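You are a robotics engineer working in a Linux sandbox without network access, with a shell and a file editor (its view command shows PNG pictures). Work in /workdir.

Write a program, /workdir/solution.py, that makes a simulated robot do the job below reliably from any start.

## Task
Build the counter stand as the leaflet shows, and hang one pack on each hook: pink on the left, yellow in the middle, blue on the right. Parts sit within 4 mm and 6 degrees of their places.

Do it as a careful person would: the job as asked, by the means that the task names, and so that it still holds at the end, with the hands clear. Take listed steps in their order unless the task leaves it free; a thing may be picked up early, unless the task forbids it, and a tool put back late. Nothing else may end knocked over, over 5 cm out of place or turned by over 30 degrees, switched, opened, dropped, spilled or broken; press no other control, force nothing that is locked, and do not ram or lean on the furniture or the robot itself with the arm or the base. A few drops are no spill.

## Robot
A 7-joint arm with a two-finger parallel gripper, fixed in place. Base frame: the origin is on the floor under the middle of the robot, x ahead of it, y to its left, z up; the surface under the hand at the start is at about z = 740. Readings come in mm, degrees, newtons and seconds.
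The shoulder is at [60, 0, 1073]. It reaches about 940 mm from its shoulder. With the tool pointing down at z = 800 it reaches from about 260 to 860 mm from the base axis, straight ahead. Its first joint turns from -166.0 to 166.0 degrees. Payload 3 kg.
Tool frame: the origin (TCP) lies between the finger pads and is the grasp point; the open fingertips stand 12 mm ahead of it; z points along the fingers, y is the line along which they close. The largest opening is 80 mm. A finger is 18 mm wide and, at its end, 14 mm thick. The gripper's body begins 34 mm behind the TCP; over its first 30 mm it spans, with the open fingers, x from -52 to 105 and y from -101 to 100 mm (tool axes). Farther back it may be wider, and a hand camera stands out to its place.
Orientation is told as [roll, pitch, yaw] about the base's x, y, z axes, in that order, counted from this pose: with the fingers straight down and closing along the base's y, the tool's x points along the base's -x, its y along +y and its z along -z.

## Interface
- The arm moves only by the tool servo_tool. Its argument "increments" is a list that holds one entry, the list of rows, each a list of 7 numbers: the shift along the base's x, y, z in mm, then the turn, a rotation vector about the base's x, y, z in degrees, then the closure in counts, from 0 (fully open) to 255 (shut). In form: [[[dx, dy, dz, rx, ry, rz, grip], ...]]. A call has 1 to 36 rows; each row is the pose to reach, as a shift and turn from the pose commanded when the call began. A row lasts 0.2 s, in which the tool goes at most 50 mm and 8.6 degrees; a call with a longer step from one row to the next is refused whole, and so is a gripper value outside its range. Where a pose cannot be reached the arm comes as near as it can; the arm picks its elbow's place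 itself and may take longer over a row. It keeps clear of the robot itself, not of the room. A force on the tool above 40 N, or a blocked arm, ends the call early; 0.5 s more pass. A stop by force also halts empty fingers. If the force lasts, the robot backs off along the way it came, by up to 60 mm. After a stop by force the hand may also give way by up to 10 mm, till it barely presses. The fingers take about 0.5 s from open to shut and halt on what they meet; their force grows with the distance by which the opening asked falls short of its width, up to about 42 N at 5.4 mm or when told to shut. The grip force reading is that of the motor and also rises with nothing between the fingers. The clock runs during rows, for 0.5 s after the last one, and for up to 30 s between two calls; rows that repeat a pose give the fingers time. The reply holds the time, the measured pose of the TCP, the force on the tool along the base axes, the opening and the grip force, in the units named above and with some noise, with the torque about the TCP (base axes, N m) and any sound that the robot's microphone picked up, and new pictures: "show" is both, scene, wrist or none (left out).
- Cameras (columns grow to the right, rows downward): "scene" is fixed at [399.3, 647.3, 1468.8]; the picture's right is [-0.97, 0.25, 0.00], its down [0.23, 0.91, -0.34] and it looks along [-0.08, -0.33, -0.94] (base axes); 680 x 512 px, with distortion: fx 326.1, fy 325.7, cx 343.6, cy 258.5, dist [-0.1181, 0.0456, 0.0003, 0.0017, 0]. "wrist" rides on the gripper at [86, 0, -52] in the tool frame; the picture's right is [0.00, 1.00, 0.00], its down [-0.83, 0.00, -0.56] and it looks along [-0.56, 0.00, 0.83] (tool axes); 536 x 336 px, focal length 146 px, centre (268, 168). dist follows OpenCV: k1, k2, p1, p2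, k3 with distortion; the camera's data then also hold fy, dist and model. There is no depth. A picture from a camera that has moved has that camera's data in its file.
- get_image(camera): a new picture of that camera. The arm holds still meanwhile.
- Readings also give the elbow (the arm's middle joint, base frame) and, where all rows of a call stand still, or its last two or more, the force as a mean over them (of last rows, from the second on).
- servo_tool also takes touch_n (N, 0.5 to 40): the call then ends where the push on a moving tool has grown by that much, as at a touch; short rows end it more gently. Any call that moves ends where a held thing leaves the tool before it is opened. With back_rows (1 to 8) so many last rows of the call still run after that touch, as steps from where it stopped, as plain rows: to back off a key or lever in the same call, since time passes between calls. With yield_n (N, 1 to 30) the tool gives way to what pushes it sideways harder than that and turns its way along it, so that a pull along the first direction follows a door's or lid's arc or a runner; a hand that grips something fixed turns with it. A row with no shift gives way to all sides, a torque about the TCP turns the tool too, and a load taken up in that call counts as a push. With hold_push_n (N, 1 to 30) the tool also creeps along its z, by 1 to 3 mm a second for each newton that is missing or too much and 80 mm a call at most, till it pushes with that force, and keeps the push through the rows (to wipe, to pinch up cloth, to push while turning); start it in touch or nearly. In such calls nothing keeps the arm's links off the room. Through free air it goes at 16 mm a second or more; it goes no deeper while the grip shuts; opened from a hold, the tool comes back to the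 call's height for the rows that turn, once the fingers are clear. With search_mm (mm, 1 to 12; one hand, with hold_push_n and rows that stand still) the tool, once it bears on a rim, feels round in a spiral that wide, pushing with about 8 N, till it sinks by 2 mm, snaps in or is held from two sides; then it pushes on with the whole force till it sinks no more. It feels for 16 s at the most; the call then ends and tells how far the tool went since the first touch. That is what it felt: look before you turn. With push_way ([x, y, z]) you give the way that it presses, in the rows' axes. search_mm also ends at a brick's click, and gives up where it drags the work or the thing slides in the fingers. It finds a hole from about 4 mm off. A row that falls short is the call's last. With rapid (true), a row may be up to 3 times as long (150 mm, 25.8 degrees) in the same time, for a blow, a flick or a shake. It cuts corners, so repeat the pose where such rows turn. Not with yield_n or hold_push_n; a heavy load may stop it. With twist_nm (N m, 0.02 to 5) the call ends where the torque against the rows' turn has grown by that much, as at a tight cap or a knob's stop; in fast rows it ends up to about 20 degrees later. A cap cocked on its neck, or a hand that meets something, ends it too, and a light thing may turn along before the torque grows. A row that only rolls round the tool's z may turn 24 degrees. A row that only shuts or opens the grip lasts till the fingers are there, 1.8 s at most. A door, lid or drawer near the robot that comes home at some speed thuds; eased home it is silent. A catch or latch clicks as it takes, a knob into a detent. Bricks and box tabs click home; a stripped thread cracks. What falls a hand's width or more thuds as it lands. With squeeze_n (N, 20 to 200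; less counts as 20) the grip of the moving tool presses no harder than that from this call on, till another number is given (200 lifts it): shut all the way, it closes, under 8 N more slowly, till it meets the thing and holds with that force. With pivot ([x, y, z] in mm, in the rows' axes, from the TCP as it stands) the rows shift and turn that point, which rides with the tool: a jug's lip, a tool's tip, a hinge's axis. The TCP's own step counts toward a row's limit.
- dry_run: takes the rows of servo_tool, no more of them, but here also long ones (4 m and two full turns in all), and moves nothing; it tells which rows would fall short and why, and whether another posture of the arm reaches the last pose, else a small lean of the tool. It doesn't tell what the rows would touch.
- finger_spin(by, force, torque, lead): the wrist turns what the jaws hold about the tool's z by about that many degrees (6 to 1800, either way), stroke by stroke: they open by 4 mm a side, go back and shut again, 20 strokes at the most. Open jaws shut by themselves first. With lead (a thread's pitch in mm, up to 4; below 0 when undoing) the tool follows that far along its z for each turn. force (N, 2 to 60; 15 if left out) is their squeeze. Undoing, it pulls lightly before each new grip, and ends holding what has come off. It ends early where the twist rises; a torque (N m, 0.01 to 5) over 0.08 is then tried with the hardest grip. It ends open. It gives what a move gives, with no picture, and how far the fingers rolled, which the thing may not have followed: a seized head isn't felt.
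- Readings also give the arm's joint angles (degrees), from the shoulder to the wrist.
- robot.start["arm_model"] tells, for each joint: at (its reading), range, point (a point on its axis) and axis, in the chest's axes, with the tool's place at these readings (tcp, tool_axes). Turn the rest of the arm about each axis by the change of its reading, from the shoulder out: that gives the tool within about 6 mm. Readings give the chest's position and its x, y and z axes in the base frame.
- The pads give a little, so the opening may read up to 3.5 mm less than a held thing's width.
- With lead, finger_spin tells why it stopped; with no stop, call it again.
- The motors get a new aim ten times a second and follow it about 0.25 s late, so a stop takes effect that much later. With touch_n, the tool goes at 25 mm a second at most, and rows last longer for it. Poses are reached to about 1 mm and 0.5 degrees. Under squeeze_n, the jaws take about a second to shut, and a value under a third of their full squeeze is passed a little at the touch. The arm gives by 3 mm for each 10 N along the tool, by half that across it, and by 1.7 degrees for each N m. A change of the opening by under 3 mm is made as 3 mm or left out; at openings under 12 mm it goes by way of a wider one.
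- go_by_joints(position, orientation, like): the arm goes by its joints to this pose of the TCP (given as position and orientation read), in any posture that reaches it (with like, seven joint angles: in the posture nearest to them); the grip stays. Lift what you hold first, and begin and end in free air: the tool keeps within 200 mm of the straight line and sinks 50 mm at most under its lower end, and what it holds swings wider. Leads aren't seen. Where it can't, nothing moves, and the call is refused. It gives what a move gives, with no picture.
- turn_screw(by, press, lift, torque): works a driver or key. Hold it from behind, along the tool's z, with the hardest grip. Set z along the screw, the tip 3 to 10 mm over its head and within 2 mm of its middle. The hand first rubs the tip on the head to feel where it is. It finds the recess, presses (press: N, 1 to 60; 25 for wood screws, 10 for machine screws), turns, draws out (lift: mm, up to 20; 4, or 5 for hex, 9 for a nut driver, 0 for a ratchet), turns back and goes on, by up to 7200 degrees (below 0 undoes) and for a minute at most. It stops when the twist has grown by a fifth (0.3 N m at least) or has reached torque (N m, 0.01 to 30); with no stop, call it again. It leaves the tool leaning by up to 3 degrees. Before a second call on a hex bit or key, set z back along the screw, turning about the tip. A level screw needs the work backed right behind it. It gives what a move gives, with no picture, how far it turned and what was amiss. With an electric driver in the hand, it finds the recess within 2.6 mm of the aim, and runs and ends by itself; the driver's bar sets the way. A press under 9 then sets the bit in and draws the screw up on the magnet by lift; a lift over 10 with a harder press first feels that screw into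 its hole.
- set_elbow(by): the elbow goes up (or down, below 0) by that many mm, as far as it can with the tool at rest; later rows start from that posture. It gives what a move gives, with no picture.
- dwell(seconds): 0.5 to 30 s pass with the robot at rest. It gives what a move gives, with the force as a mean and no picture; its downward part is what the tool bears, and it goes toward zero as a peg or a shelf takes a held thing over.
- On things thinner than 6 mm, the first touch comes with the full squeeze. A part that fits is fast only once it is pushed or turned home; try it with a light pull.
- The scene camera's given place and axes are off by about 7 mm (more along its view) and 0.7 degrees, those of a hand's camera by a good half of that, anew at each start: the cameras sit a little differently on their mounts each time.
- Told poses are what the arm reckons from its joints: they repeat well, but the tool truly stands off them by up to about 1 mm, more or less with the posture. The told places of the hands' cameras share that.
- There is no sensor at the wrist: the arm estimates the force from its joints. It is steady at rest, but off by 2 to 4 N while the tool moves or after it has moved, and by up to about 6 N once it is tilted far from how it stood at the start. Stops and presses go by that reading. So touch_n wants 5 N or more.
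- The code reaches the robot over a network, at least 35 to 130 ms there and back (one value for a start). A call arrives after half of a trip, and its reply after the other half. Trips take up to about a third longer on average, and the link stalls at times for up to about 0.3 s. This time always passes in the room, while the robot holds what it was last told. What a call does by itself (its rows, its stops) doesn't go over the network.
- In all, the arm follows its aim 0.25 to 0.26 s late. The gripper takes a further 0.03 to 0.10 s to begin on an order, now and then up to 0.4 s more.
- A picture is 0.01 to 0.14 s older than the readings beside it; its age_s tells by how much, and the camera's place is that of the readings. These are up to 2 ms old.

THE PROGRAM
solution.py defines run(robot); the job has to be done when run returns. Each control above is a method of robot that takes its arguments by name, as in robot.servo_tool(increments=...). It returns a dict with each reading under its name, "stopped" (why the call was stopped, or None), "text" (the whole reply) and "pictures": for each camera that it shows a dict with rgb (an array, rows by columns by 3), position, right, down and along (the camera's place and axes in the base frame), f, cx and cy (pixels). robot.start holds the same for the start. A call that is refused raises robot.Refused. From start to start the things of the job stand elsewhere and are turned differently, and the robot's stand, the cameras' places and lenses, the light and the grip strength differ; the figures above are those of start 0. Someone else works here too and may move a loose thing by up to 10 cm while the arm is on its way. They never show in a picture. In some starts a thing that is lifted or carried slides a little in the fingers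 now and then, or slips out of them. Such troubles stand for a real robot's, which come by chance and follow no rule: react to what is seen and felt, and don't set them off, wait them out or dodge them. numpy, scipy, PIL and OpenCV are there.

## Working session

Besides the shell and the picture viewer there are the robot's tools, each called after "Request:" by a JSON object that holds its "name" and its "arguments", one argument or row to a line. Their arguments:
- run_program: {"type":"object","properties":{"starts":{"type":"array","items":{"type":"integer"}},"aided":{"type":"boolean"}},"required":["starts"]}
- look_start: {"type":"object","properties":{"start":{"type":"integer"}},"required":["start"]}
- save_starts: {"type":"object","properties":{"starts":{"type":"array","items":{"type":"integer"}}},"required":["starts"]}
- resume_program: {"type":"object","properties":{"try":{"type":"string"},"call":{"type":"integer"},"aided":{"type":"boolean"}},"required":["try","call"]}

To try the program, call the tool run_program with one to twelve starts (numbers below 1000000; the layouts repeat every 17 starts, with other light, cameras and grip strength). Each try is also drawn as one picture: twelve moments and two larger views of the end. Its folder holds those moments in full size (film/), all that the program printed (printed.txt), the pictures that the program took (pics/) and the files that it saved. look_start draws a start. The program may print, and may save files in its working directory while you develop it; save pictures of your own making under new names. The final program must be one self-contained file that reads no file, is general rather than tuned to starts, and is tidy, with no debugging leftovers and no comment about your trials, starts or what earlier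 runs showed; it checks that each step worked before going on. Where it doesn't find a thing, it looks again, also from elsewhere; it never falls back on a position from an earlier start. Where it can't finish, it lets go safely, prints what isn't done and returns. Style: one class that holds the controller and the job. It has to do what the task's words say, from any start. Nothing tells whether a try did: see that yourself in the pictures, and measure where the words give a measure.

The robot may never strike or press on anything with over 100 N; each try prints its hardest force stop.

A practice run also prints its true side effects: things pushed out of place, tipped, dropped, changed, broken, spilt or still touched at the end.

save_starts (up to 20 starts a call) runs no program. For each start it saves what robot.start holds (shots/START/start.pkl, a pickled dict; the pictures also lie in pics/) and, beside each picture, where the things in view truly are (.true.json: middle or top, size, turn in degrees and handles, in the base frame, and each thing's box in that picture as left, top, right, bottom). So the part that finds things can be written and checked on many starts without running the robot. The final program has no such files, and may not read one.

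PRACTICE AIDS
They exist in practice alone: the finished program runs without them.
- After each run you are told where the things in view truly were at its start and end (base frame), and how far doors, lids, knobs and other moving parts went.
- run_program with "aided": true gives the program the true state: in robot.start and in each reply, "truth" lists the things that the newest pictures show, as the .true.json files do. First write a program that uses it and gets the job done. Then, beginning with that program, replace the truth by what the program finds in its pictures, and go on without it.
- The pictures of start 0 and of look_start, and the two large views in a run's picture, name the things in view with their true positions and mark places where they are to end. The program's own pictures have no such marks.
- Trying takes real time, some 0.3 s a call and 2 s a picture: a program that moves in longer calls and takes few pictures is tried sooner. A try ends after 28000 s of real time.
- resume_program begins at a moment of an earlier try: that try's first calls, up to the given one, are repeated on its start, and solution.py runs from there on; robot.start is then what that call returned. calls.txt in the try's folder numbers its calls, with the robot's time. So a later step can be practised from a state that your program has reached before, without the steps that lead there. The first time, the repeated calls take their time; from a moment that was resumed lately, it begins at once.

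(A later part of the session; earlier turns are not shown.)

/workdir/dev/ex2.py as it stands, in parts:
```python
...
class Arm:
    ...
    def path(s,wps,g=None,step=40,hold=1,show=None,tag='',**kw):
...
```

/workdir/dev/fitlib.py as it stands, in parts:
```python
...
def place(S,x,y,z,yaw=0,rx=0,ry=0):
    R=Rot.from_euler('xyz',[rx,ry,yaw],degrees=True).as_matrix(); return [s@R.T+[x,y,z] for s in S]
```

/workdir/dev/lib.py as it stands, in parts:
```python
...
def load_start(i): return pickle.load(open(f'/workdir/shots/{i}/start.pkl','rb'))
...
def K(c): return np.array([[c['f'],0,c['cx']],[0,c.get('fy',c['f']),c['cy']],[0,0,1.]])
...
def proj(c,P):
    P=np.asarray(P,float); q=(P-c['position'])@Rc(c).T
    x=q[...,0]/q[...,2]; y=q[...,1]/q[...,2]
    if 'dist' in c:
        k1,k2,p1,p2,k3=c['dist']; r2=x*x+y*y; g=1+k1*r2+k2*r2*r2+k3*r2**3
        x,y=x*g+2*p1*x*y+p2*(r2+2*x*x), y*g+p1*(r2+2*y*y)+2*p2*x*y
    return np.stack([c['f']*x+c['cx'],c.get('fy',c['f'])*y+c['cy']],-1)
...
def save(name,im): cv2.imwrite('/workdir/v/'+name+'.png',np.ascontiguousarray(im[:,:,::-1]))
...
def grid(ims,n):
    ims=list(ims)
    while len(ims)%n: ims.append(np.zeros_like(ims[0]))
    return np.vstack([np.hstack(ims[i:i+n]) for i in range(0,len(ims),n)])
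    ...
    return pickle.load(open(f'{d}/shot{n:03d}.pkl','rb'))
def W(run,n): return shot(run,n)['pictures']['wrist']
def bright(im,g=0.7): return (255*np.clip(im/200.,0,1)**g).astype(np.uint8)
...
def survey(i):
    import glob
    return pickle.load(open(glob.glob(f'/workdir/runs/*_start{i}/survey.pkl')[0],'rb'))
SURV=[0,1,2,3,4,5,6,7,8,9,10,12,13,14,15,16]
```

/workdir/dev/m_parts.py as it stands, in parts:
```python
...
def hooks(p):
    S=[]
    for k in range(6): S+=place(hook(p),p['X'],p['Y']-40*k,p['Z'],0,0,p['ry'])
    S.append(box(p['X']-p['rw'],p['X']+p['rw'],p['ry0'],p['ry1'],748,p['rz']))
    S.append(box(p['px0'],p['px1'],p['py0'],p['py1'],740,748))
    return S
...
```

View /workdir/v/a.png

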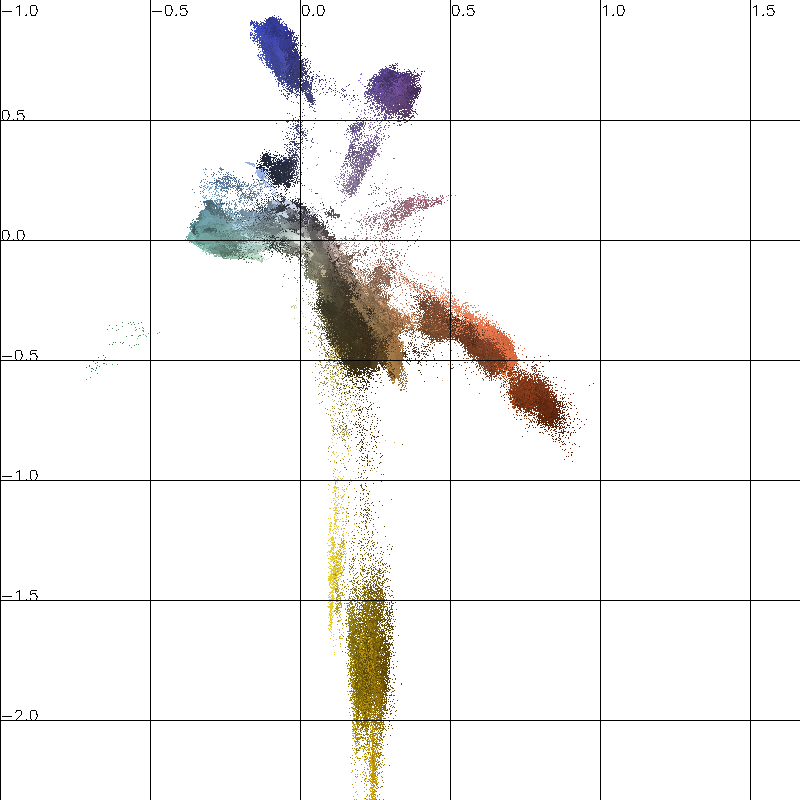

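View /workdir/v/b.png

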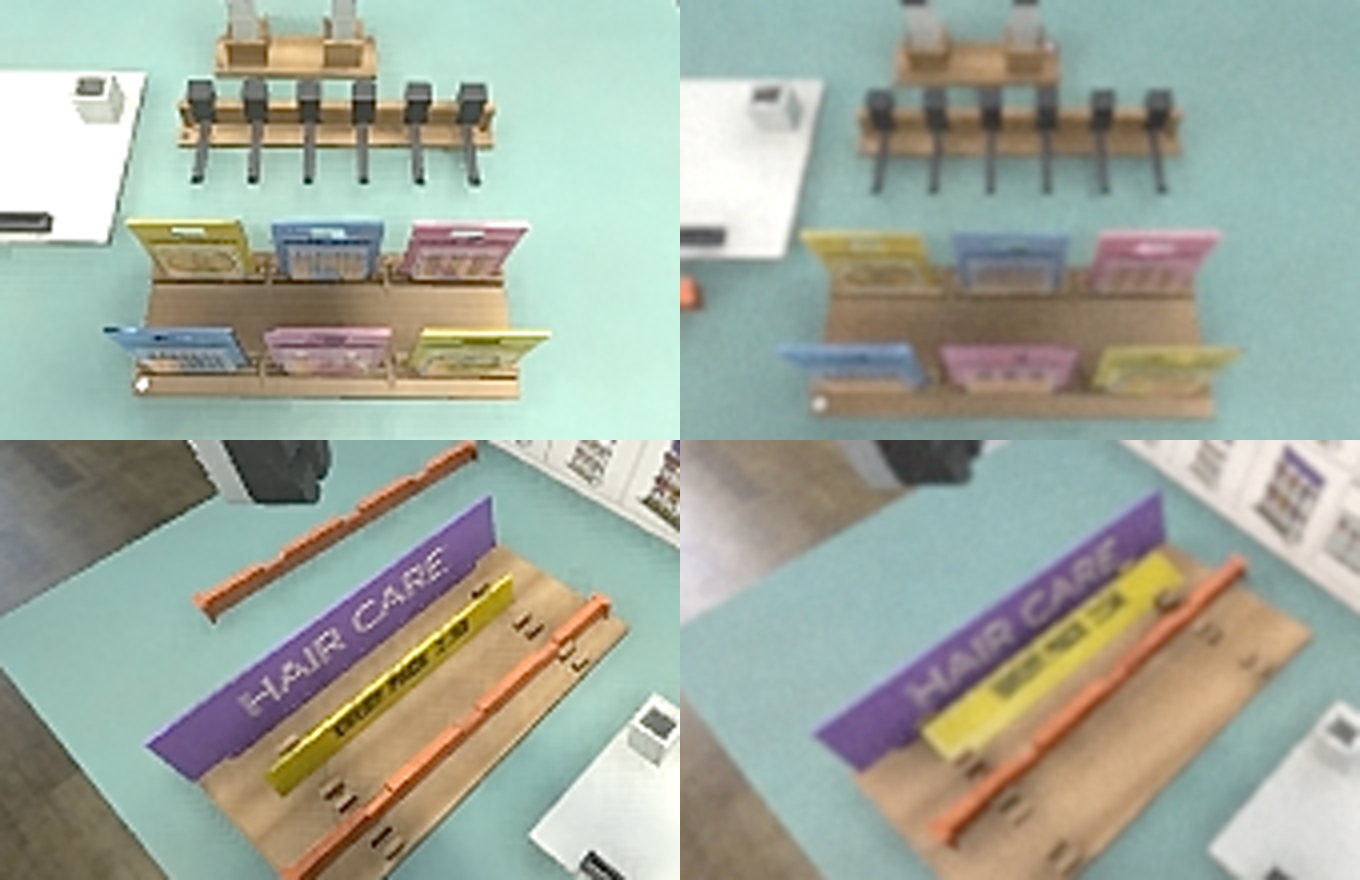

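```bash
mkdir -p /workdir/src; cd /workdir/src; cat > a_geometry.py <<'EOF'
"""Builds the counter stand and hangs the packs on its hooks.

Lengths are in mm, angles in degrees, poses are 4 x 4 matrices.  All work is done in the stand's
frame: its origin lies on the table midway between the sockets, x points to the back, y to the
left and z up.  A part's own frame has these axes when the part is in its place.
"""
import itertools
from types import SimpleNamespace as Record

import cv2
import numpy as np
from numpy.linalg import inv, norm
from scipy.spatial.transform import Rotation


def pose(x=0.0, y=0.0, z=0.0, rx=0.0, ry=0.0, rz=0.0):
    """A shift with turns about the fixed x, y and z axes, in that order."""
    result = np.eye(4)
    result[:3, :3] = Rotation.from_euler("xyz", [rx, ry, rz], degrees=True).as_matrix()
    result[:3, 3] = x, y, z
    return result


def from_twist(twists):
    """The poses of one or many rows of a shift and a rotation vector."""
    twists = np.array(twists, float)
    result = np.zeros(twists.shape[:-1] + (4, 4))
    result[..., :3, :3] = Rotation.from_rotvec(twists[..., 3:], degrees=True).as_matrix()
    result[..., :3, 3] = twists[..., :3]
    result[..., 3, 3] = 1
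    return result


def difference(start, end):
    """The shift and rotation vector, in the outer frame, that lead from one pose to another."""
    turn = Rotation.from_matrix(end[:3, :3] @ start[:3, :3].T).as_rotvec(degrees=True)
    return np.r_[end[:3, 3] - start[:3, 3], turn]


def moved(start, step):
    """A pose after a shift and a turn about its own origin, both given in the outer frame."""
    result = from_twist(step)
    result[..., :3, :3] = result[..., :3, :3] @ start[:3, :3]
    result[..., :3, 3] += start[:3, 3]
    return result


def transform(poses, points):
    """Points in the outer frame of one pose or of each of many."""
    return points @ poses[..., :3, :3].swapaxes(-1, -2) + poses[..., None, :3, 3]


def lattice(xs, ys, zs):
    return np.array(list(itertools.product(*map(np.atleast_1d, (xs, ys, zs)))), float)


def ramp(value, low, high):
    return np.clip((value - low) / (high - low), 0, 1)


def prism(profile, axis, low, high):
    """The corners of a convex profile drawn out along one axis."""
    count = len(profile)
    corners = np.empty((2 * count, 3))
    corners[:, [a for a in range(3) if a != axis]] = np.tile(profile, (2, 1))
    corners[:, axis] = np.repeat([low, high], count)
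    return corners


def box(x0, x1, y0, y1, z0, z1):
    return prism([(x0, y0), (x1, y0), (x1, y1), (x0, y1)], 2, z0, z1)


def wall(outer, inner, low, top, lead, axis, start, end):
    """One side of a slot, with a lead-in at its upper inner edge."""
    profile = [(outer, low), (outer, top), (inner + np.sign(outer - inner) * lead, top),
               (inner, top - 1.6 * lead), (inner, low)]
    return prism(profile, axis, start, end)


def faces(corners):
    """Eight outward planes that bound a prism."""
    count = len(corners) // 2
    triples = [(0, 1, 2), (count, count + 1, count + 2)]
    triples += [(i % count, (i + 1) % count, count + i % count) for i in range(6)]
    a, b, c = corners[np.array(triples).T]
    normals = np.cross(b - a, c - a)
    normals *= (np.sign((normals * (a - corners.mean(0))).sum(1)) / norm(normals, axis=1))[:, None]
    return np.c_[normals, -(normals * a).sum(1)]


def shape(*solids):
    """A body made of (colour, prism) pairs, with what vision and planning need to know of it."""
    corners = [solid for _, solid in solids]
    planes = np.array([faces(solid) for solid in corners])
    points, ways = [], []
    for solid in corners:
        count = len(solid) // 2
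        for i in range(count):
            j = (i + 1) % count
            for a, b in solid[[[i, j], [count + i, count + j], [i, count + i]]]:
                length = norm(b - a)
                pieces = int(min(length / 2, 6 + length / 8))
                points += [a + (b - a) * (k + 0.5) / pieces for k in range(pieces)]
                ways += [(b - a) / length] * pieces
    points, ways = np.array(points), np.array(ways)
    across = np.cross(ways, [0.31, 0.57, 0.76])
    across /= norm(across, axis=1, keepdims=True)
    angles = (np.arange(24) * np.pi / 12 + 0.05)[:, None, None]
    ring = points + 0.15 * (np.cos(angles) * across + np.sin(angles) * np.cross(ways, across))
    buried = np.any([(ring @ p[:, :3].T + p[:, 3] < 0).all(-1) for p in planes], 0).sum(0)
    real = (buried != 12) & (buried < 23)
    low, high = (np.array([bound(solid, 0) for solid in corners]) for bound in (np.min, np.max))
    return Record(solids=solids, corners=np.vstack(corners), planes=planes, points=points[real],
                  ways=ways[real], centres=(low + high) / 2, halves=(high - low) / 2,
                  middle=(low.min(0) + high.max(0)) / 2)


def box_gaps(offsets, axes, halves, other_axes, other_halves):
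    """How far apart pairs of boxes are at the least, by their separating axes."""
    own, other = axes.swapaxes(1, 2), other_axes.swapaxes(1, 2)
    crossed = np.cross(own[:, :, None], other[:, None]).reshape(-1, 9, 3)
    lengths = norm(crossed, axis=2, keepdims=True)
    ways = np.concatenate([own, other, np.where(lengths > 0.01, crossed / (lengths + 1e-9), own[:, :1])], 1)
    gaps = (np.abs(ways @ offsets[..., None]) - np.abs(ways @ axes) @ halves[..., None]
            - np.abs(ways @ other_axes) @ other_halves[..., None])
    return gaps[..., 0].max(1)


EOF
cat > b_parts.py <<'EOF'
SIDES = (1, -1)

# The stand's measures.
POST_Y = 140.0
SOCKET_FLOOR = 14.3
CRADLE_FLOORS = (91.5, 213.5)
CRADLE_X = -12.3
SLOT_FLOOR = 264.3
POST_LENGTH = 284.5
CHANNEL_X = -99.0
CHANNEL_FLOOR = 16.0
NOTCHES = {"pink": 85.0, "yellow": 0.0, "blue": -85.0}
NOTCH_FLOOR = 15.6
HOOK_DROOP = -2.0
ARM_TOP = -14.2
PACK_X = -34.0
HOLE = (72.0, 84.3)
HEADER_TAB = 8.0


def base_shape():
    solids = [("white", box(-109.8, 39.3, -164.5, 164.5, 2.3, 12.6))]
    for s in SIDES:
        solids.append(("dark", wall(CHANNEL_X + 5.8 * s, CHANNEL_X + 2 * s, 12.6, 24.2, 1, 1, -124.7, 124.7)))
        solids.append(("dark", box(CHANNEL_X - 2, CHANNEL_X + 2, 121.8 * s, 124.7 * s, 12.6, 24.2)))
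        for y in (POST_Y, -POST_Y):
            solids.append(("white", wall(12.2 * s, 8.2 * s, 12.6, 47.2, 1.5, 1, y - 14.2, y + 14.2)))
            solids.append(("white", wall(y + 14.2 * s, y + 10.2 * s, 12.6, 47.2, 1.5, 0, -8.2, 8.2)))
    return shape(*solids)


def upright_shape():
    solids = [("white", box(-8, 8, -10, 10, 0, SLOT_FLOOR))]
    solids += [("white", wall(8 * s, 2 * s, SLOT_FLOOR, POST_LENGTH, 2.9, 1, -10, 10)) for s in SIDES]
    for z in CRADLE_FLOORS:
        solids.append(("dark", box(-20.5, -8, -10, 10, z - 7, z)))
        solids.append(("dark", wall(-20.5, -16.5, z, z + 16.5, 1.6, 1, -10, 10)))
    return shape(*solids)


def bar_shape():
    profile = [(-4, 0), (4, 0), (4, 13.4), (2.6, NOTCH_FLOOR), (-2.6, NOTCH_FLOOR), (-4, 13.4)]
    solids = [prism(profile, 1, -150.7, 150.7)]
    for s in SIDES:
        solids.append(box(-7.9, 7.9, 150.7 * s, 157 * s, 0, 20.6))
        solids.append(wall(150.7 * s, 94.5 * s, 1, 20.6, 1.9, 0, -4, 4))
        land = [(9.5, 1), (75.5, 1), (75.5, 17.6), (73.6, 20.6), (11.4, 20.6), (9.5, 17.6)]
        solids.append(prism(np.array(land) * (s, 1), 0, -4, 4))
    return shape(*[("orange", solid) for solid in solids])


def hook_shape():
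    tip = [(-54.1, ARM_TOP), (-54.1, ARM_TOP - 2.9), (-60.8, -12.4), (-60.8, -11.4)]
    solids = [box(-7.7, 7.4, -8.7, 8.7, 0, 18.8), box(-7.7, -4.1, -8.7, 8.7, -17.5, 0),
              box(4.1, 7.4, -8.7, 8.7, -10.7, 0), box(-54.1, -7.7, -4.1, 4.1, ARM_TOP - 2.9, ARM_TOP),
              prism(tip, 1, -4.1, 4.1)]
    return shape(*[("dark", solid) for solid in solids])


def pack_shape(colour):
    spans = [(-32, 32, 0, HOLE[0]), (-32, -10, *HOLE), (10, 32, *HOLE), (-32, 32, HOLE[1], 91)]
    return shape(*[(colour, box(-1.1, 1.1, *span)) for span in spans], ("clear", box(-7, 7, -25, 25, 13, 55)))


def header_shape():
    tab = [(-128, HEADER_TAB), (-128, 4), (-124, 0), (124, 0), (128, 4), (128, HEADER_TAB)]
    return shape(("purple", box(-1.5, 1.5, -154, 154, HEADER_TAB, 68)), ("purple", prism(tab, 0, -1.5, 1.5)))


def card_marks(colour, half_length, rows, top):
    along = np.linspace(4 - half_length, half_length - 4, 11)
    around = np.vstack([lattice(0, (half_length + 7, -half_length - 7), np.linspace(*rows, 3)),
                        lattice(0, along[::3], (-7, top + 7))])
    return [(colour, lattice(0, along, rows), 1), (colour, around, -0.7)]


def pack_kind(colour):
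    face = np.vstack([lattice(0, (-28, -16, 16, 28), (61, 74, 87)), lattice(0, (-29, 29), (20, 40))])
    around = np.vstack([lattice(0, (-39, 39), (40, 64, 86)), lattice(0, (-24, 0, 24), 98)])
    return Record(shape=pack_shape(colour), key=(0, 0, 63), cell=4, rest=pose(z=8), two_faced=True,
                  marks=[(colour, face, 1), (colour, around, -0.7)])


# For each kind of thing: its shape; a key point that shows its first colour and the grid on which
# that point is sought; how it stands in its holder; whether it is the same after half a turn; and
# marks, groups of points that do (weight above 0) or do not (below 0) show a colour.
KINDS = {
    "base": Record(
        shape=base_shape(), key=(-35, 0, 12), cell=12, rest=pose(), two_faced=False,
        marks=[("white", lattice((-80, -50, -22, 30), np.linspace(-155, 155, 6), 12), 0.7),
               ("dark", lattice(CHANNEL_X, np.linspace(-115, 115, 9), 22), 0.3),
               ("white", np.vstack([lattice((-124, 53), np.linspace(-150, 150, 5), 6),
                                    lattice((-95, -55, -15), (-178, 178), 6)]), -0.7)]),
    "leaflet": Record(
        shape=shape(("white", box(-1, 1, -215, 215, 0, 298))), key=(0, 0, 8), cell=8, rest=pose(ry=28),
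        two_faced=False,
        marks=[("white", np.vstack([lattice(0, np.linspace(-205, 205, 9), 7), lattice(0, (-207, 207), (35, 70))]), 1),
               ("white", np.vstack([lattice(0, np.linspace(-205, 205, 9), -9), lattice(0, (-226, 226), (10, 40))]), -1)]),
    "upright": Record(
        shape=upright_shape(), key=(-16, 0, 96), cell=4, rest=pose(z=8), two_faced=False,
        marks=[("dark", lattice(-17, (-5, 5), (90, 102, 212, 224)), 0.6),
               ("white", lattice(0, (-5, 5), (55, 70, 140, 160, 180, 255, 275)), 0.4),
               ("dark", lattice(-17, (-19, 19), (96, 218)), -0.3),
               ("dark", lattice(-12, 0, (68, 126, 190, 248)), -0.3)]),
    "bar": Record(
        shape=bar_shape(), key=(0, 0, 8), cell=4, rest=pose(z=4), two_faced=True,
        marks=[("orange", lattice(0, np.linspace(-152, 152, 17), 9), 1),
               ("orange", lattice((-3, 3), (-165, 165), (6, 14)), -0.3),
               ("orange", np.vstack([lattice((-16, 16), (-120, -40, 40, 120), 9),
                                     lattice(0, (-120, 120), (-10, 30))]), -0.3)]),
    "strip": Record(
        shape=shape(("yellow", box(-1.5, 1.5, -120, 120, 0, 35))), key=(0, 0, 29), cell=4, rest=pose(z=8),
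        two_faced=True, marks=card_marks("yellow", 120, (5, 30), 35)),
    "header": Record(
        shape=header_shape(), key=(0, 0, 58), cell=5, rest=pose(z=8), two_faced=True,
        marks=card_marks("purple", 154, (14, 62), 68)),
    "hook": Record(
        shape=hook_shape(), key=(0, 0, 9), cell=3, rest=pose(z=40, ry=HOOK_DROOP), two_faced=False,
        marks=[("dark", np.vstack([lattice((-4, 4), (-5, 5), (4, 15)), lattice(-6, (-5, 5), -10)]), 0.5),
               ("dark", lattice(np.linspace(-18, -55, 6), 0, -15.5), 0.5),
               ("dark", np.vstack([lattice((-30, -50), (-11, 11), -15.5), [(-70, 0, -14), (-35, 0, 2), (-35, 0, -30)],
                                   [(0, 18, 12), (0, -18, 12), (17, 0, 12), (0, 0, 29)]]), -0.6)]),
    **{colour: pack_kind(colour) for colour in NOTCHES},
}


EOF
cat > c_vision.py <<'EOF'
    # ------------------------------------------------------------------ pictures

    def _view(self, reply, camera="wrist"):
        """A picture with its camera's told pose in the robot's frame."""
        picture = reply["pictures"][camera]
        told = np.eye(4)
        axes = np.column_stack([picture[name] for name in ("right", "down", "along")])
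        told[:3, :3] = Rotation.from_matrix(axes).as_matrix()
        told[:3, 3] = picture["position"]
        view = Record(rgb=np.asarray(picture["rgb"]), told=told, on_hand=camera == "wrist", colours=None,
                      focal=np.array([picture["f"], picture.get("fy", picture["f"])]),
                      centre=np.array([picture["cx"], picture["cy"]]) - 0.5, dist=picture.get("dist"),
                      tool=self._tool_in_robot(reply), opening=reply["opening"])
        self._aim(view)
        return view

    def _aim(self, view):
        """Sets a view's pose in the stand's frame and blanks what the hand covers in it."""
        view.pose = inv(self.frame) @ view.told @ (self.eye if view.on_hand else np.eye(4))
        view.blank = np.zeros(view.rgb.shape[:2], np.uint8)
        if view.on_hand:
            tool = inv(self.frame) @ view.tool
            for corners in self._hand_solids(view.opening)[:7]:
                self._paint(view.blank, view, transform(tool, corners))
            view.blank = cv2.dilate(view.blank, np.ones((self.hand_rim, self.hand_rim), np.uint8))

    @staticmethod
    def _project(view, points):
        """The pixels of points, and whether they fall into the picture."""
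        local = (points - view.pose[:3, 3]) @ view.pose[:3, :3]
        flat = local[..., :2] / np.maximum(local[..., 2:], 1)
        seen = local[..., 2] > 12
        if view.dist is not None:
            k1, k2, p1, p2, k3 = view.dist
            x, y = flat[..., 0], flat[..., 1]
            r2 = x * x + y * y
            gain = 1 + r2 * (k1 + r2 * (k2 + r2 * k3))
            flat = np.stack([x * gain + 2 * p1 * x * y + p2 * (r2 + 2 * x * x),
                             y * gain + 2 * p2 * x * y + p1 * (r2 + 2 * y * y)], -1)
            seen &= r2 < 3
        pixels = flat * view.focal + view.centre
        height, width = view.rgb.shape[:2]
        u, v = pixels[..., 0], pixels[..., 1]
        return pixels, seen & (u > 2) & (u < width - 3) & (v > 2) & (v < height - 3)

    def _paint(self, mask, view, corners):
        if ((corners - view.pose[:3, 3]) @ view.pose[:3, 2]).min() > 5:
            pixels = np.clip(self._project(view, corners)[0], -5000, 5000)
            cv2.fillConvexPoly(mask, cv2.convexHull(np.round(pixels).astype(np.int32)), 1)

    def _colours(self, view):
        """How much each pixel looks like each of the parts' colours."""
        if view.colours is None:
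            smooth = cv2.GaussianBlur(view.rgb.astype(np.float32), (0, 0), 0.6)
            level = (smooth + 4) / (self.white if view.on_hand else np.ones(3, np.float32))
            red, blue = np.log(level[..., 0] / level[..., 1]), np.log(level[..., 2] / level[..., 1])
            light = level.max(2) / np.percentile(level.max(2)[view.blank == 0], 80)
            tint = np.hypot(red, 0.7 * blue)
            view.colours = {
                "white": ramp(tint, 0.26, 0.15) * ramp(light, 0.5, 0.8),
                "dark": ramp(tint, 0.3, 0.18) * ramp(light, 0.68, 0.45),
                "orange": ramp(red, 0.34, 0.5) * ramp(blue, -0.05, -0.2),
                "purple": ramp(red, 0.05, 0.18) * ramp(blue - red, 0, 0.15),
                "yellow": ramp(-blue - 1.5 * np.maximum(red, 0), 0.2, 0.5),
                "pink": ramp(red, 0.08, 0.22) * ramp(blue, -0.12, 0) * ramp(red - blue, 0, 0.1),
                "blue": ramp(blue, 0.11, 0.2) * ramp(red, -0.08, -0.18) * ramp(light, 0.3, 0.45),
            }
        return view.colours

    def _layers(self, kind, views, others=()):
        """The colour maps that a kind's marks read, less what the hand and known things account for."""
        layers = []
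        for view in views:
            layers.append({})
            for colour in {colour for colour, _, _ in kind.marks}:
                known = np.zeros_like(view.blank)
                for thing in others:
                    for shade, corners in thing.shape.solids:
                        if shade == colour:
                            self._paint(known, view, transform(thing.pose, corners))
                blank = view.blank | cv2.dilate(known, np.ones((3, 3), np.uint8))
                layers[-1][colour] = np.where(blank, -1, self._colours(view)[colour])
        return layers

    def _share(self, colour, points, views, layers):
        """The mean of a colour over groups of points and over the views that show them."""
        total, count = 0, 0.15 * points.shape[-2]
        for view, layer in zip(views, layers):
            pixels, seen = self._project(view, points)
            pixels = np.where(seen[..., None], pixels + 0.5, 0).astype(int)
            values = layer[colour][pixels[..., 1], pixels[..., 0]]
            seen &= values >= 0
            total, count = total + (values * seen).sum(-1), count + seen.sum(-1)
        return total / count

    def _support(self, kind, poses, views, layers):
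        """How well the colours bear out a thing at each of these poses, up to about 1."""
        batches = np.array_split(poses, 1 + len(poses) // 5000)
        return np.concatenate([sum(weight * self._share(colour, transform(batch, points), views, layers)
                                   for colour, points, weight in kind.marks) for batch in batches])

    def _climb(self, kind, start, pivot, spread, views, layers):
        """Improves a pose by its colours, with random steps in the frame of a pivot."""
        mean, spread = np.zeros(6), np.array(spread, float)
        scale = spread + 1e-6
        for _ in range(7):
            steps = mean + spread * self.random.standard_normal((200, 6))
            scores = self._support(kind, pivot @ from_twist(steps) @ inv(pivot) @ start, views, layers)
            best = steps[np.argsort(0.002 * ((steps / scale) ** 2).sum(1) - scores)[:25]]
            mean, spread = best.mean(0), 0.7 * best.std(0) + 0.3 * spread
        found = pivot @ from_twist(mean) @ inv(pivot) @ start
        return self._support(kind, found[None], views, layers)[0], found

    def _search(self, kind, views, area, rests, spread, others):
        """The best supported pose of a thing that rests in one of the given ways within an area."""
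        layers = self._layers(kind, views, others)
        seeds = []
        for rest in rests:
            key = transform(rest, np.array([kind.key], float))[0]
            xs, ys = (np.arange(low, high, kind.cell) for low, high in area)
            spots = np.stack([*np.meshgrid(xs, ys), np.full((len(ys), len(xs)), key[2])], -1).reshape(-1, 3)
            shares = self._share(kind.marks[0][0], spots[:, None], views, layers)
            order = np.argsort(-shares)[:4000 // len(views)]
            spots = spots[order[shares[order] > 0.25]]
            turns = np.array([pose(rz=yaw) @ pose(*-key) @ rest for yaw in range(0, 360, 6)])
            poses = np.repeat(turns[None], len(spots), 0)
            poses[..., :3, 3] += spots[:, None]
            seeds.append(poses.reshape(-1, 4, 4))
        seeds = np.concatenate(seeds)
        if not len(seeds):
            return 0, None
        scores = self._support(kind, seeds, views, layers)
        centres = transform(seeds, kind.shape.middle[None])[:, 0]
        results = []
        for _ in range(4):
            best = scores.argmax()
            results.append(self._climb(kind, seeds[best], pose(*centres[best]), spread, views, layers))
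            alike = (seeds[:, :3, :3] * seeds[best, :3, :3]).sum((1, 2)) > 2.8
            scores[alike & (norm(centres - centres[best], axis=1) < 4 * kind.cell)] = -1
        return max(results, key=lambda result: result[0])

    # ------------------------------------------------------------------ edges

    def _outline(self, thing, view, others):
        """Those of a thing's edge points that a view shows, and the edges' normals in the picture."""
        points = transform(thing.pose, thing.shape.points)
        pixels, seen = self._project(view, points)
        ahead = self._project(view, points + 0.5 * thing.shape.ways @ thing.pose[:3, :3].T)[0] - pixels
        index = np.flatnonzero(seen & (norm(ahead, axis=1) > 0.08))
        index = index[view.blank[pixels[index, 1].astype(int), pixels[index, 0].astype(int)] == 0]
        for body in (thing, *others):
            planes = body.shape.planes @ inv(body.pose)
            near = planes[..., :3] @ points[index].T + planes[..., 3:] + 0.05
            far = planes[..., :3] @ view.pose[:3, 3:] + planes[..., 3:]
            with np.errstate(divide="ignore", invalid="ignore"):
                crossing = near / (near - far)
            enter = np.where(far < near, crossing, 0).max(1)
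            leave = np.where(far >= near, crossing, 1).min(1)
            index = index[~(np.minimum(leave, 1) > np.maximum(enter, 0)).any(0)]
        normals = ahead[index, ::-1] * (-1, 1) / norm(ahead[index], axis=1, keepdims=True)
        return index, pixels[index], normals

    @staticmethod
    def _edges(view, pixels, normals, reach):
        """How far along each normal the nearest clear edge lies, and how strong it is."""
        offsets = np.arange(-reach - 1.5, reach + 1.51, 0.5)
        image, profile = view.rgb.astype(np.float32), 0
        for side in (-1, 0, 1):
            line = pixels[:, None] + offsets[:, None] * normals[:, None] + side * normals[:, None, ::-1] * (-1, 1)
            profile = profile + cv2.remap(image, line.astype(np.float32), None, cv2.INTER_CUBIC,
                                          borderMode=cv2.BORDER_REPLICATE) / 3
        slope = norm(profile[:, 2:] - profile[:, :-2], axis=2)
        before, at, after, offsets = slope[:, :-2], slope[:, 1:-1], slope[:, 2:], offsets[2:-2]
        merit = ((at >= before) & (at > after) & (at > 4)) * np.sqrt(at) * np.exp(-(offsets / reach) ** 2)
        peak = np.arange(len(merit)), merit.argmax(1)
        before, at, after = before[peak], at[peak], after[peak]
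        fine = np.clip(0.5 * (before - after) / (before - 2 * at + after - 1e-9), -1, 1)
        return offsets[peak[1]] + 0.5 * fine, at * (merit[peak] > 0)

    def _fit(self, thing, views, pivot, spread, reaches=(3, 2, 1.5, 1.5), calibrate=False):
        """Moves a thing's pose onto the edges in the views, and tells the share of edges that match.

        The spread says how far the thing may be off in the pivot's frame.  To calibrate is to
        correct the place of the hand's camera along with it.
        """
        others = [body for body in self._bodies() if body is not thing]
        start, eye, state, match = inv(pivot) @ thing.pose, self.eye, np.zeros(12), 0
        stiffness = np.r_[spread, [8, 8, 8, 1, 1, 1] if calibrate else np.full(6, 1e-3)] ** -2.0
        for reach in reaches:
            rows, misses, weights = [], [], []
            for view in views:
                index, pixels, normals = self._outline(thing, view, others)
                if not len(index):
                    continue
                offsets, strengths = self._edges(view, pixels, normals, reach)
                points = transform(thing.pose, thing.shape.points[index])
                local = transform(inv(view.pose), points)
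                pull = normals * view.focal / local[:, 2:]
                pull = np.c_[pull, -(pull * local[:, :2]).sum(1) / local[:, 2]]
                push = pull @ view.pose[:3, :3].T @ pivot[:3, :3]
                lever = transform(inv(pivot), points) - state[:3]
                rows.append(np.c_[push, np.radians(np.cross(lever, push)), -pull, -np.radians(np.cross(local, pull))])
                misses.append(offsets)
                weights.append(np.minimum(strengths / 25, 1))
            if not rows:
                return 0
            rows, misses, weights = map(np.concatenate, (rows, misses, weights))
            step = np.zeros(12)
            for _ in range(8):
                trust = weights / (1 + (4 * (misses - rows @ step) / reach) ** 2)
                step = np.linalg.solve(rows.T @ (rows * trust[:, None]) + np.diag(stiffness),
                                       rows.T @ (trust * misses) - stiffness * state)
            state += step
            match = np.mean((np.abs(misses - rows @ step) < 0.8) & (weights > 0))
            thing.pose = pivot @ from_twist(state[:6]) @ start
            if calibrate:
                self.eye = eye @ from_twist(state[6:])
                for view in views:
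                    self._aim(view)
        return match

EOF
cat > ../dev/tv.py <<'EOF'
import sys,time; sys.path.insert(0,'/workdir/dev')
from lib import survey,SURV,save,grid,lab,bright,big
src=open('/workdir/src/a_geometry.py').read()+open('/workdir/src/b_parts.py').read()+'''
DOWN=np.diag([-1.,1,-1,1])
class S:
    def __init__(self):
        self.frame=pose(z=740); self.eye=np.eye(4); self.white=np.ones(3,np.float32); self.hand_rim=31; self.random=np.random.default_rng(0); self.things=[]
    def _bodies(self): return self.things
    @staticmethod
    def _tool_in_robot(reply): return pose(*reply["position"],*reply["orientation"])@DOWN
    @staticmethod
    def _hand_solids(opening):
        o=opening/2; S=[box(-21,21,-101,101,-62,-34)]
        for s in SIDES: S+=[box(-9,9,s*o,s*(o+15),-6,12),box(-10,10,s*(o+3),s*(o+21),-14,-6),box(-10.5,10.5,s*(o+7),s*(o+26),-34,-14)]
        return S
'''+open('/workdir/src/c_vision.py').read()
exec(src)
np.set_printoptions(precision=2,suppress=True,linewidth=170)
def show(T): return np.r_[T[:3,3],Rotation.from_matrix(T[:3,:3]).as_euler('xyz',degrees=True)]
def thing(name,p): return Record(name=name,kind=KINDS[name],shape=KINDS[name].shape,pose=p)
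def calib(i,mode='cam',verbose=True):
    d=survey(i); L=d['L']; s=S(); T=pose(*d['O'],rz=d['yaw']); t0=time.time(); K=KINDS['base']
    v=s._view(L[0],'scene'); sc,p=s._search(K,[v],((150,950),(-800,800)),[K.rest],(8,8,0,0,0,3),[])
    e0=difference(T,s.frame@p); s.frame=s.frame@p
    V=[s._view(o) for o in L[1:]]
    if mode=='tcp':
        m=inv(V[0].tool)@V[0].told
        for v in V: v.told=v.tool@m; s._aim(v)
    pts=K.marks[0][1]; cols=[]
    for v in V[:4]:
        px,seen=s._project(v,pts); px=px[seen].astype(int); cols.append(v.rgb[px[:,1],px[:,0]])
    w=np.median(np.vstack(cols),0)+4; s.white=(w/w[1]).astype(np.float32)
    sc2,p=s._climb(K,np.eye(4),np.eye(4),(12,12,0,0,0,2),V[:4],s._layers(K,V[:4]))
    b=thing('base',p); s.things=[b]
    m1=s._fit(b,V[:4],b.pose,(10,10,.7,.1,.1,2),(4,3,3,2,1.5,1.5),True); e1=difference(np.eye(4),s.eye); s.hand_rim=7
    for v in V: s._aim(v)
    m2=s._fit(b,V,b.pose,(10,10,.7,.1,.1,2),(4,3,2,1.5,1.5,1),True)
    s.frame=s.frame@b.pose; b.pose=np.eye(4)
    for v in V: s._aim(v); v.colours=None
    if verbose: print(i,'scene %.2f'%sc,e0[[0,1,5]].round(),'wr %.2f %.2f %.3f'%(sc2,m1,m2),'base',difference(T,s.frame),'eye',difference(np.eye(4),s.eye),(e1-difference(np.eye(4),s.eye))[:3].round(1),'%.1fs'%(time.time()-t0))
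    return s,V,d,T
if __name__=='__main__':
    for i in SURV: calib(i)
    for i in SURV[:6]: calib(i,'tcp')
EOF
cd ../dev; OMP_NUM_THREADS=1 python tv.py
```

```text
0 scene 0.87 [-3. -3.  1.] wr 0.94 0.82 0.852 base [ 0.85  0.88 -0.01  0.01  0.1  -0.08] eye [-1.15 -0.59 -5.56  0.   -0.21  0.21] [-0.4 -1.1  0.1] 1.0s
1 scene 0.87 [-5.  6.  1.] wr 0.88 0.78 0.818 base [ 1.08  0.39 -0.01 -0.11  0.03 -0.09] eye [ 1.41 -2.87 -5.88  0.57 -0.11  0.2 ] [-0.4 -0.6  0.2] 0.8s
2 scene 0.87 [ 4. -8. -0.] wr 0.89 0.77 0.808 base [ 0.93 -0.08  0.01 -0.05  0.02  0.01] eye [ 1.58  2.27  5.06  0.2  -0.15 -0.18] [ 0.1 -1.7 -0.1] 1.0s
3 scene 0.81 [16. 22. -0.] wr 0.91 0.74 0.763 base [ 1.22 -0.53 -0.04 -0.03  0.07 -0.01] eye [-0.11  1.61 -7.94  0.27 -0.27  0.27] [ 0.2 -2.7 -0.7] 1.0s
4 scene 0.87 [ 9. 10. -0.] wr 0.95 0.80 0.825 base [ 0.57 -0.67 -0.05 -0.01  0.11 -0.25] eye [-2.35  1.48 -5.95  0.67  0.15 -0.03] [-0.4 -3.9  0.3] 0.9s
5 scene 0.80 [-2. -4.  1.] wr 0.85 0.66 0.657 base [-0.12  1.58 -0.01 -0.1   0.08  0.07] eye [-0.39 -1.78 -6.49  0.41  0.12 -0.6 ] [ 0.1 -1.9  0.6] 0.8s
6 scene 0.59 [  119. -1120.   -46.] wr nan 0.21 0.222 base [  111.44 -1116.93     0.       0.       0.     -45.5 ] eye [-0.16 -1.69 -0.48  0.21 -0.12  0.36] [-0.  0. -0.] 0.8s
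7 scene 0.80 [-1. -2. -0.] wr 0.91 0.80 0.841 base [ 0.74  0.66 -0.02 -0.05 -0.02  0.02] eye [ 0.06  3.22 -0.24 -0.16 -0.38  0.22] [-0.8 -0.5  0.2] 0.9s
8 scene 0.87 [ 5. -8. -0.] wr 0.81 0.76 0.795 base [ 0.94  1.73 -0.   -0.04  0.05 -0.08] eye [-5.16 -4.34 -1.01  0.21 -0.3   0.37] [-0.  -2.1 -0.1] 0.8s
9 scene 0.76 [9. 9. 1.] wr 0.88 0.70 0.733 base [-0.01  2.37 -0.04 -0.06  0.09 -0.  ] eye [ 0.68 -4.21 -4.16 -0.14  0.29 -0.22] [ 0.2 -2.7 -0.5] 0.8s
10 scene 0.71 [-5. -0. -0.] wr 0.85 0.79 0.832 base [ 2.05  1.34  0.01 -0.01 -0.   -0.04] eye [ 3.17  1.58  4.54 -0.25 -0.12  0.21] [-0.9 -1.3 -0.1] 0.9s
12 scene 0.82 [-7.  1. -0.] wr 0.89 0.70 0.730 base [ 1.8   1.85  0.01  0.05  0.05 -0.03] eye [ 1.89  2.28  3.32 -0.02 -0.2   0.08] [ 0.5 -2.6 -0. ] 0.8s
13 scene 0.73 [11. -5. -0.] wr 0.89 0.80 0.858 base [ 1.    0.35 -0.04  0.04  0.03 -0.03] eye [ 2.89  1.07 -1.23  0.14 -0.07  0.52] [-1.4  0.2  0.3] 0.9s
14 scene 0.74 [ 1. 11.  2.] wr 0.87 0.69 0.688 base [ 0.66  1.2   0.02 -0.11  0.09  0.02] eye [-2.83  0.06  3.37 -0.33  0.25  0.17] [ 0.2 -1.2  0.4] 0.9s
15 scene 0.86 [-5. 10.  1.] wr 0.89 0.79 0.818 base [-0.88  2.23 -0.05 -0.08  0.13  0.21] eye [-2.6   4.49 -3.85  0.44 -0.29 -0.05] [-0.3 -1.2  0.4] 0.8s
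16 scene 0.87 [-5.  8. -1.] wr 0.92 0.81 0.838 base [ 1.07  1.71 -0.03 -0.01  0.02  0.02] eye [ 4.21  1.75 -3.18 -0.12 -0.06  0.33] [-1.  -1.3  0.1] 0.8s
0 scene 0.87 [-3. -3.  1.] wr 0.93 0.82 0.843 base [ 1.11  0.28 -0.   -0.    0.11 -0.01] eye [-2.17 -0.69 -5.62 -0.02 -0.22  0.14] [-0.6 -1.7 -0.2] 1.0s
1 scene 0.87 [-5.  6.  1.] wr 0.88 0.78 0.816 base [ 0.72  0.9  -0.01 -0.14  0.02 -0.07] eye [ 2.35 -2.46 -5.7   0.57 -0.1   0.14] [-0.6 -0.8  0.2] 0.8s
2 scene 0.87 [ 4. -8. -0.] wr 0.86 0.77 0.812 base [ 1.16  0.24  0.02 -0.07  0.02 -0.01] eye [ 1.98  2.02  5.29  0.12 -0.12 -0.22] [ 0.6 -1.1 -0.1] 1.1s
3 scene 0.81 [16. 22. -0.] wr 0.91 0.73 0.762 base [ 1.23 -0.41 -0.03 -0.    0.07 -0.09] eye [ 0.44  1.83 -7.93  0.3  -0.3   0.28] [-0.5 -2.5 -0.5] 1.2s
4 scene 0.87 [ 9. 10. -0.] wr 0.95 0.80 0.826 base [ 0.69 -0.59 -0.04  0.01  0.1  -0.25] eye [-2.62  1.26 -5.77  0.61  0.2  -0.04] [ 0.  -3.3  0.5] 1.0s
5 scene 0.80 [-2. -4.  1.] wr 0.83 0.66 0.659 base [-0.49  1.44 -0.01 -0.1   0.09  0.16] eye [-0.98 -1.31 -6.54  0.46  0.19 -0.65] [ 0.4 -2.   0.5] 0.9s
numpy/_core/fromnumeric.py:3860: RuntimeWarning: Mean of empty slice.
  return _methods._mean(a, axis=axis, dtype=dtype,
numpy/_core/_methods.py:136: RuntimeWarning: invalid value encountered in divide
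  ret = um.true_divide(
```

```bash
cd /workdir/dev; cat > t2.py <<'EOF'
from tv import *
ims=[]
for i in (6,10,13):
    d=survey(i); s=S(); v=s._view(d['L'][0],'scene'); c=s._colours(v)
    T=inv(s.frame)@pose(*d['O'],rz=d['yaw']); K=KINDS['base']; lay=s._layers(K,[v])
    print([ (m[0],float(s._share(m[0],transform(T,m[1]),[v],lay))) for m in K.marks], s._climb(K,T,T,(8,8,0,0,0,3),[v],lay)[0])
    ims+=[v.rgb,(np.dstack([c['white'],c['white'],c['dark']])*255).astype(np.uint8)]
save('a',cv2.resize(grid(ims,2),None,fx=.6,fy=.6,interpolation=cv2.INTER_AREA))
EOF
python t2.py
```

```text
[('white', 0.8689424265985903), ('dark', 0.09522256067985498), ('white', 0.43479162713755737)] 0.5881911205208818
[('white', 0.8520236913708673), ('dark', 0.2046446638982653), ('white', 0.13030894424604333)] 0.7076305574265079
[('white', 0.8695652173913043), ('dark', 0.053748416439922536), ('white', 0.23159890071205472)] 0.7261303378188091
```

View /workdir/v/a.png

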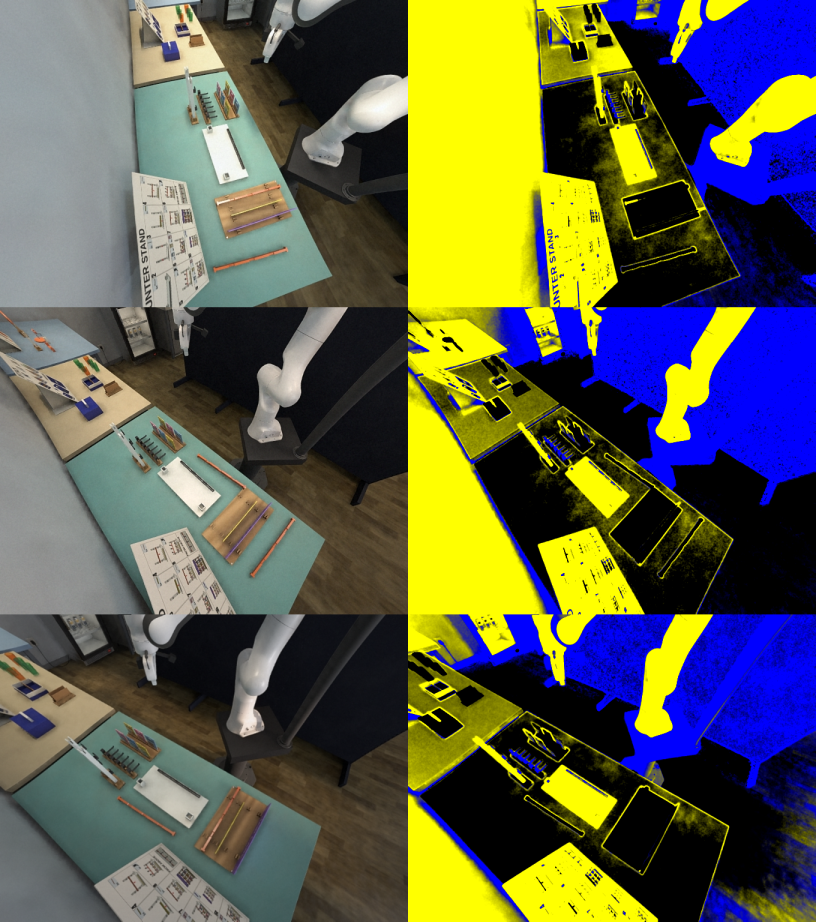

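Request:
{"name": "save_starts", "arguments": {
  "starts": [17,18,19,20,21,22,23,24,25,26,27,28,29,30,31,32,33,36,37,40]
}}

```text
shots/17: start.pkl, pics/000_scene.true.json, pics/000_wrist.true.json
shots/18: start.pkl, pics/000_scene.true.json, pics/000_wrist.true.json
shots/19: start.pkl, pics/000_scene.true.json, pics/000_wrist.true.json
shots/20: start.pkl, pics/000_scene.true.json, pics/000_wrist.true.json
shots/21: start.pkl, pics/000_scene.true.json, pics/000_wrist.true.json
shots/22: start.pkl, pics/000_scene.true.json, pics/000_wrist.true.json
shots/23: start.pkl, pics/000_scene.true.json, pics/000_wrist.true.json
shots/24: start.pkl, pics/000_scene.true.json, pics/000_wrist.true.json
shots/25: start.pkl, pics/000_scene.true.json, pics/000_wrist.true.json
shots/26: start.pkl, pics/000_scene.true.json, pics/000_wrist.true.json
shots/27: start.pkl, pics/000_scene.true.json, pics/000_wrist.true.json
shots/28: start.pkl, pics/000_scene.true.json, pics/000_wrist.true.json
shots/29: start.pkl, pics/000_scene.true.json, pics/000_wrist.true.json
shots/30: start.pkl, pics/000_scene.true.json, pics/000_wrist.true.json
shots/31: start.pkl, pics/000_scene.true.json, pics/000_wrist.true.json
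shots/32: start.pkl, pics/000_scene.true.json, pics/000_wrist.true.json
shots/33: start.pkl, pics/000_scene.true.json, pics/000_wrist.true.json
shots/36: start.pkl, pics/000_scene.true.json, pics/000_wrist.true.json
shots/37: start.pkl, pics/000_scene.true.json, pics/000_wrist.true.json
shots/40: start.pkl, pics/000_scene.true.json, pics/000_wrist.true.json
```

```bash
cd /workdir/src; python - <<'EOF'
s=open('b_parts.py').read()
a=s.index('    "base": Record(');b=s.index('    "leaflet"')
s=s[:a]+'''    "base": Record(
        shape=base_shape(), key=(-35, 0, 12), cell=12, rest=pose(), two_faced=False,
        marks=[("bright", lattice((-80, -50, -22, 30), np.linspace(-155, 155, 6), 12), 1.6),
               ("bright", lattice(CHANNEL_X, np.linspace(-115, 115, 9), 22), -0.6),
               ("bright", BASE_RIM, -1), ("dark", BASE_RIM, -0.7)]),
'''+s[b:]
s=s.replace('''# For each kind of thing''','''BASE_RIM = np.vstack([lattice((-124, 53), np.linspace(-150, 150, 5), 6), lattice((-95, -55, -15), (-178, 178), 6)])

# For each kind of thing''')
open('b_parts.py','w').write(s)
s=open('c_vision.py').read()
s=s.replace('''                "white": ramp(tint''','''                "bright": ramp(level.min(2), 0, np.percentile(level.min(2), 99)) * ramp(tint, 0.6, 0.15),
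                "white": ramp(tint''')
open('c_vision.py','w').write(s)
EOF
cd ../dev; cat > t2.py <<'EOF'
from tv import *
from lib import load_start
for i in list(range(34))+[36,37,40]:
    l=i%17; d=survey(l if l!=11 else 6); s=S(); v=s._view(load_start(i),'scene'); t0=time.time()
    T=inv(s.frame)@pose(*d['O'],rz=d['yaw']); K=KINDS['base']
    sc,p=s._search(K,[v],((150,950),(-800,800)),[K.rest],(8,8,0,0,0,3),[])
    b=thing('base',p); b.shape=Record(solids=[(c,x) for c in('bright',) for _,x in b.shape.solids])
    print(i,'%.2f'%sc,difference(T,p)[[0,1,5]].round(),'2nd %.2f'%s._search(K,[v],((150,950),(-800,800)),[K.rest],(8,8,0,0,0,3),[b])[0],end=' | ')
EOF
OMP_NUM_THREADS=1 python t2.py
```

```text
0 0.94 [-5. -1.  1.] 2nd 0.65 | 1 0.99 [-4.  1. -0.] 2nd 0.62 | 2 0.78 [ 4. -8. -0.] 2nd 0.52 | 3 0.74 [14. 14.  0.] 2nd 0.43 | 4 0.96 [7. 9. 0.] 2nd 0.49 | 5 0.92 [-1. -7.  0.] 2nd 0.59 | 6 0.78 [  9. -21.   0.] 2nd 0.58 | 7 0.92 [-1. -2. -1.] 2nd 0.72 | 8 1.00 [  4. -10.  -1.] 2nd 0.72 | 9 0.90 [9. 9. 1.] 2nd 0.57 | 10 0.82 [-8.  2.  0.] 2nd 0.55 | 11 0.93 [ 3. -1. -0.] 2nd 0.67 | 12 0.89 [-3. -2. -0.] 2nd 0.68 | 13 0.83 [15. -8. -1.] 2nd 0.63 | 14 0.90 [2. 9. 1.] 2nd 0.69 | 15 0.89 [-5.  2. -1.] 2nd 0.67 | 16 0.82 [-8.  7. -1.] 2nd 0.74 | 17 0.83 [ 2. -9. -0.] 2nd 0.66 | 18 0.82 [12. -5.  1.] 2nd 0.55 | 19 0.60 [-8.  9. -1.] 2nd 0.42 | 20 0.85 [1. 3. 0.] 2nd 0.50 | 21 0.89 [10.  3. -1.] 2nd 0.53 | 22 0.98 [-7. -7.  0.] 2nd 0.50 | 23 0.74 [ 6. -1. -0.] 2nd 0.64 | 24 0.84 [13.  2. -0.] 2nd 0.58 | 25 0.80 [-10.   6.  -1.] 2nd 0.59 | 26 0.90 [13.  6.  0.] 2nd 0.68 | 27 0.83 [ 4. -4. -0.] 2nd 0.63 | 28 0.91 [ 0. -1. -1.] 2nd 0.70 | 29 0.62 [-6.  9. -0.] 2nd 0.60 | 30 0.95 [-1. -3. -0.] 2nd 0.53 | 31 1.06 [  8. -21.  -1.] 2nd 0.86 | 32 0.76 [ 2.  0. -0.] 2nd 0.52 | 33 0.75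 [-4. -0.  0.] 2nd 0.68 | 36 0.66 [ 11. -10.   2.] 2nd 0.39 | 37 0.63 [ -1. -18.  -1.] 2nd 0.39 | 40 0.81 [ 5.  8. -1.] 2nd 0.51 | 
```

```bash
cd /workdir/src; sed -i 's|("bright", BASE_RIM, -1), ("dark", BASE_RIM, -0.7)\]|("bright", BASE_RIM, -0.7), ("white", BASE_RIM, -0.3), ("dark", BASE_RIM, -1.2)]|' b_parts.py; cd ../dev; cat > t2.py <<'EOF'
from tv import *
from lib import load_start
for i in list(range(34))+[36,37,40]:
    l=i%17; d=survey(l if l!=11 else 6); s=S(); v=s._view(load_start(i),'scene'); t0=time.time()
    T=inv(s.frame)@pose(*d['O'],rz=d['yaw']); K=KINDS['base']
    sc,p=s._search(K,[v],((150,950),(-800,800)),[K.rest],(8,8,0,0,0,3),[])
    b=thing('base',p); b.shape=Record(solids=[(c,x) for c in('bright',) for _,x in b.shape.solids])
    s2,p2=s._search(K,[v],((150,950),(-800,800)),[K.rest],(8,8,0,0,0,3),[b])
    print(i,'%.2f'%sc,int(norm(difference(T,p)[:2])),'2nd %.2f'%s2,difference(T,p2)[[0,1,5]].astype(int) if s2>sc-.2 else '',end=' | ')
EOF
OMP_NUM_THREADS=1 python t2.py
```

```text
0 1.02 5 2nd 0.63  | 1 1.06 4 2nd 0.58  | 2 0.83 9 2nd 0.54  | 3 0.75 18 2nd 0.43  | 4 1.03 11 2nd 0.50  | 5 0.98 6 2nd 0.54  | 6 0.81 22 2nd 0.60  | 7 1.00 2 2nd 0.72  | 8 1.07 10 2nd 0.69  | 9 0.98 12 2nd 0.55  | 10 0.89 8 2nd 0.52  | 11 1.00 2 2nd 0.65  | 12 0.96 3 2nd 0.68  | 13 0.88 16 2nd 0.60  | 14 0.94 8 2nd 0.68  | 15 0.96 6 2nd 0.61  | 16 0.87 9 2nd 0.72 [-194 -946  -48] | 17 0.90 8 2nd 0.67  | 18 0.85 14 2nd 0.56  | 19 0.62 11 2nd 0.40  | 20 0.93 3 2nd 0.50  | 21 0.96 10 2nd 0.47  | 22 1.06 9 2nd 0.56  | 23 0.74 5 2nd 0.65 [-113 -455  -47] | 24 0.91 13 2nd 0.58  | 25 0.89 11 2nd 0.56  | 26 0.98 14 2nd 0.61  | 27 0.87 4 2nd 0.60  | 28 0.99 1 2nd 0.71  | 29 0.64 434 2nd 0.59 [-5  8  0] | 30 1.02 2 2nd 0.55  | 31 1.12 22 2nd 0.87  | 32 0.82 2 2nd 0.53  | 33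 0.78 3 2nd 0.51  | 36 0.66 13 2nd 0.41  | 37 0.67 18 2nd 0.39  | 40 0.83 9 2nd 0.54  | 
```

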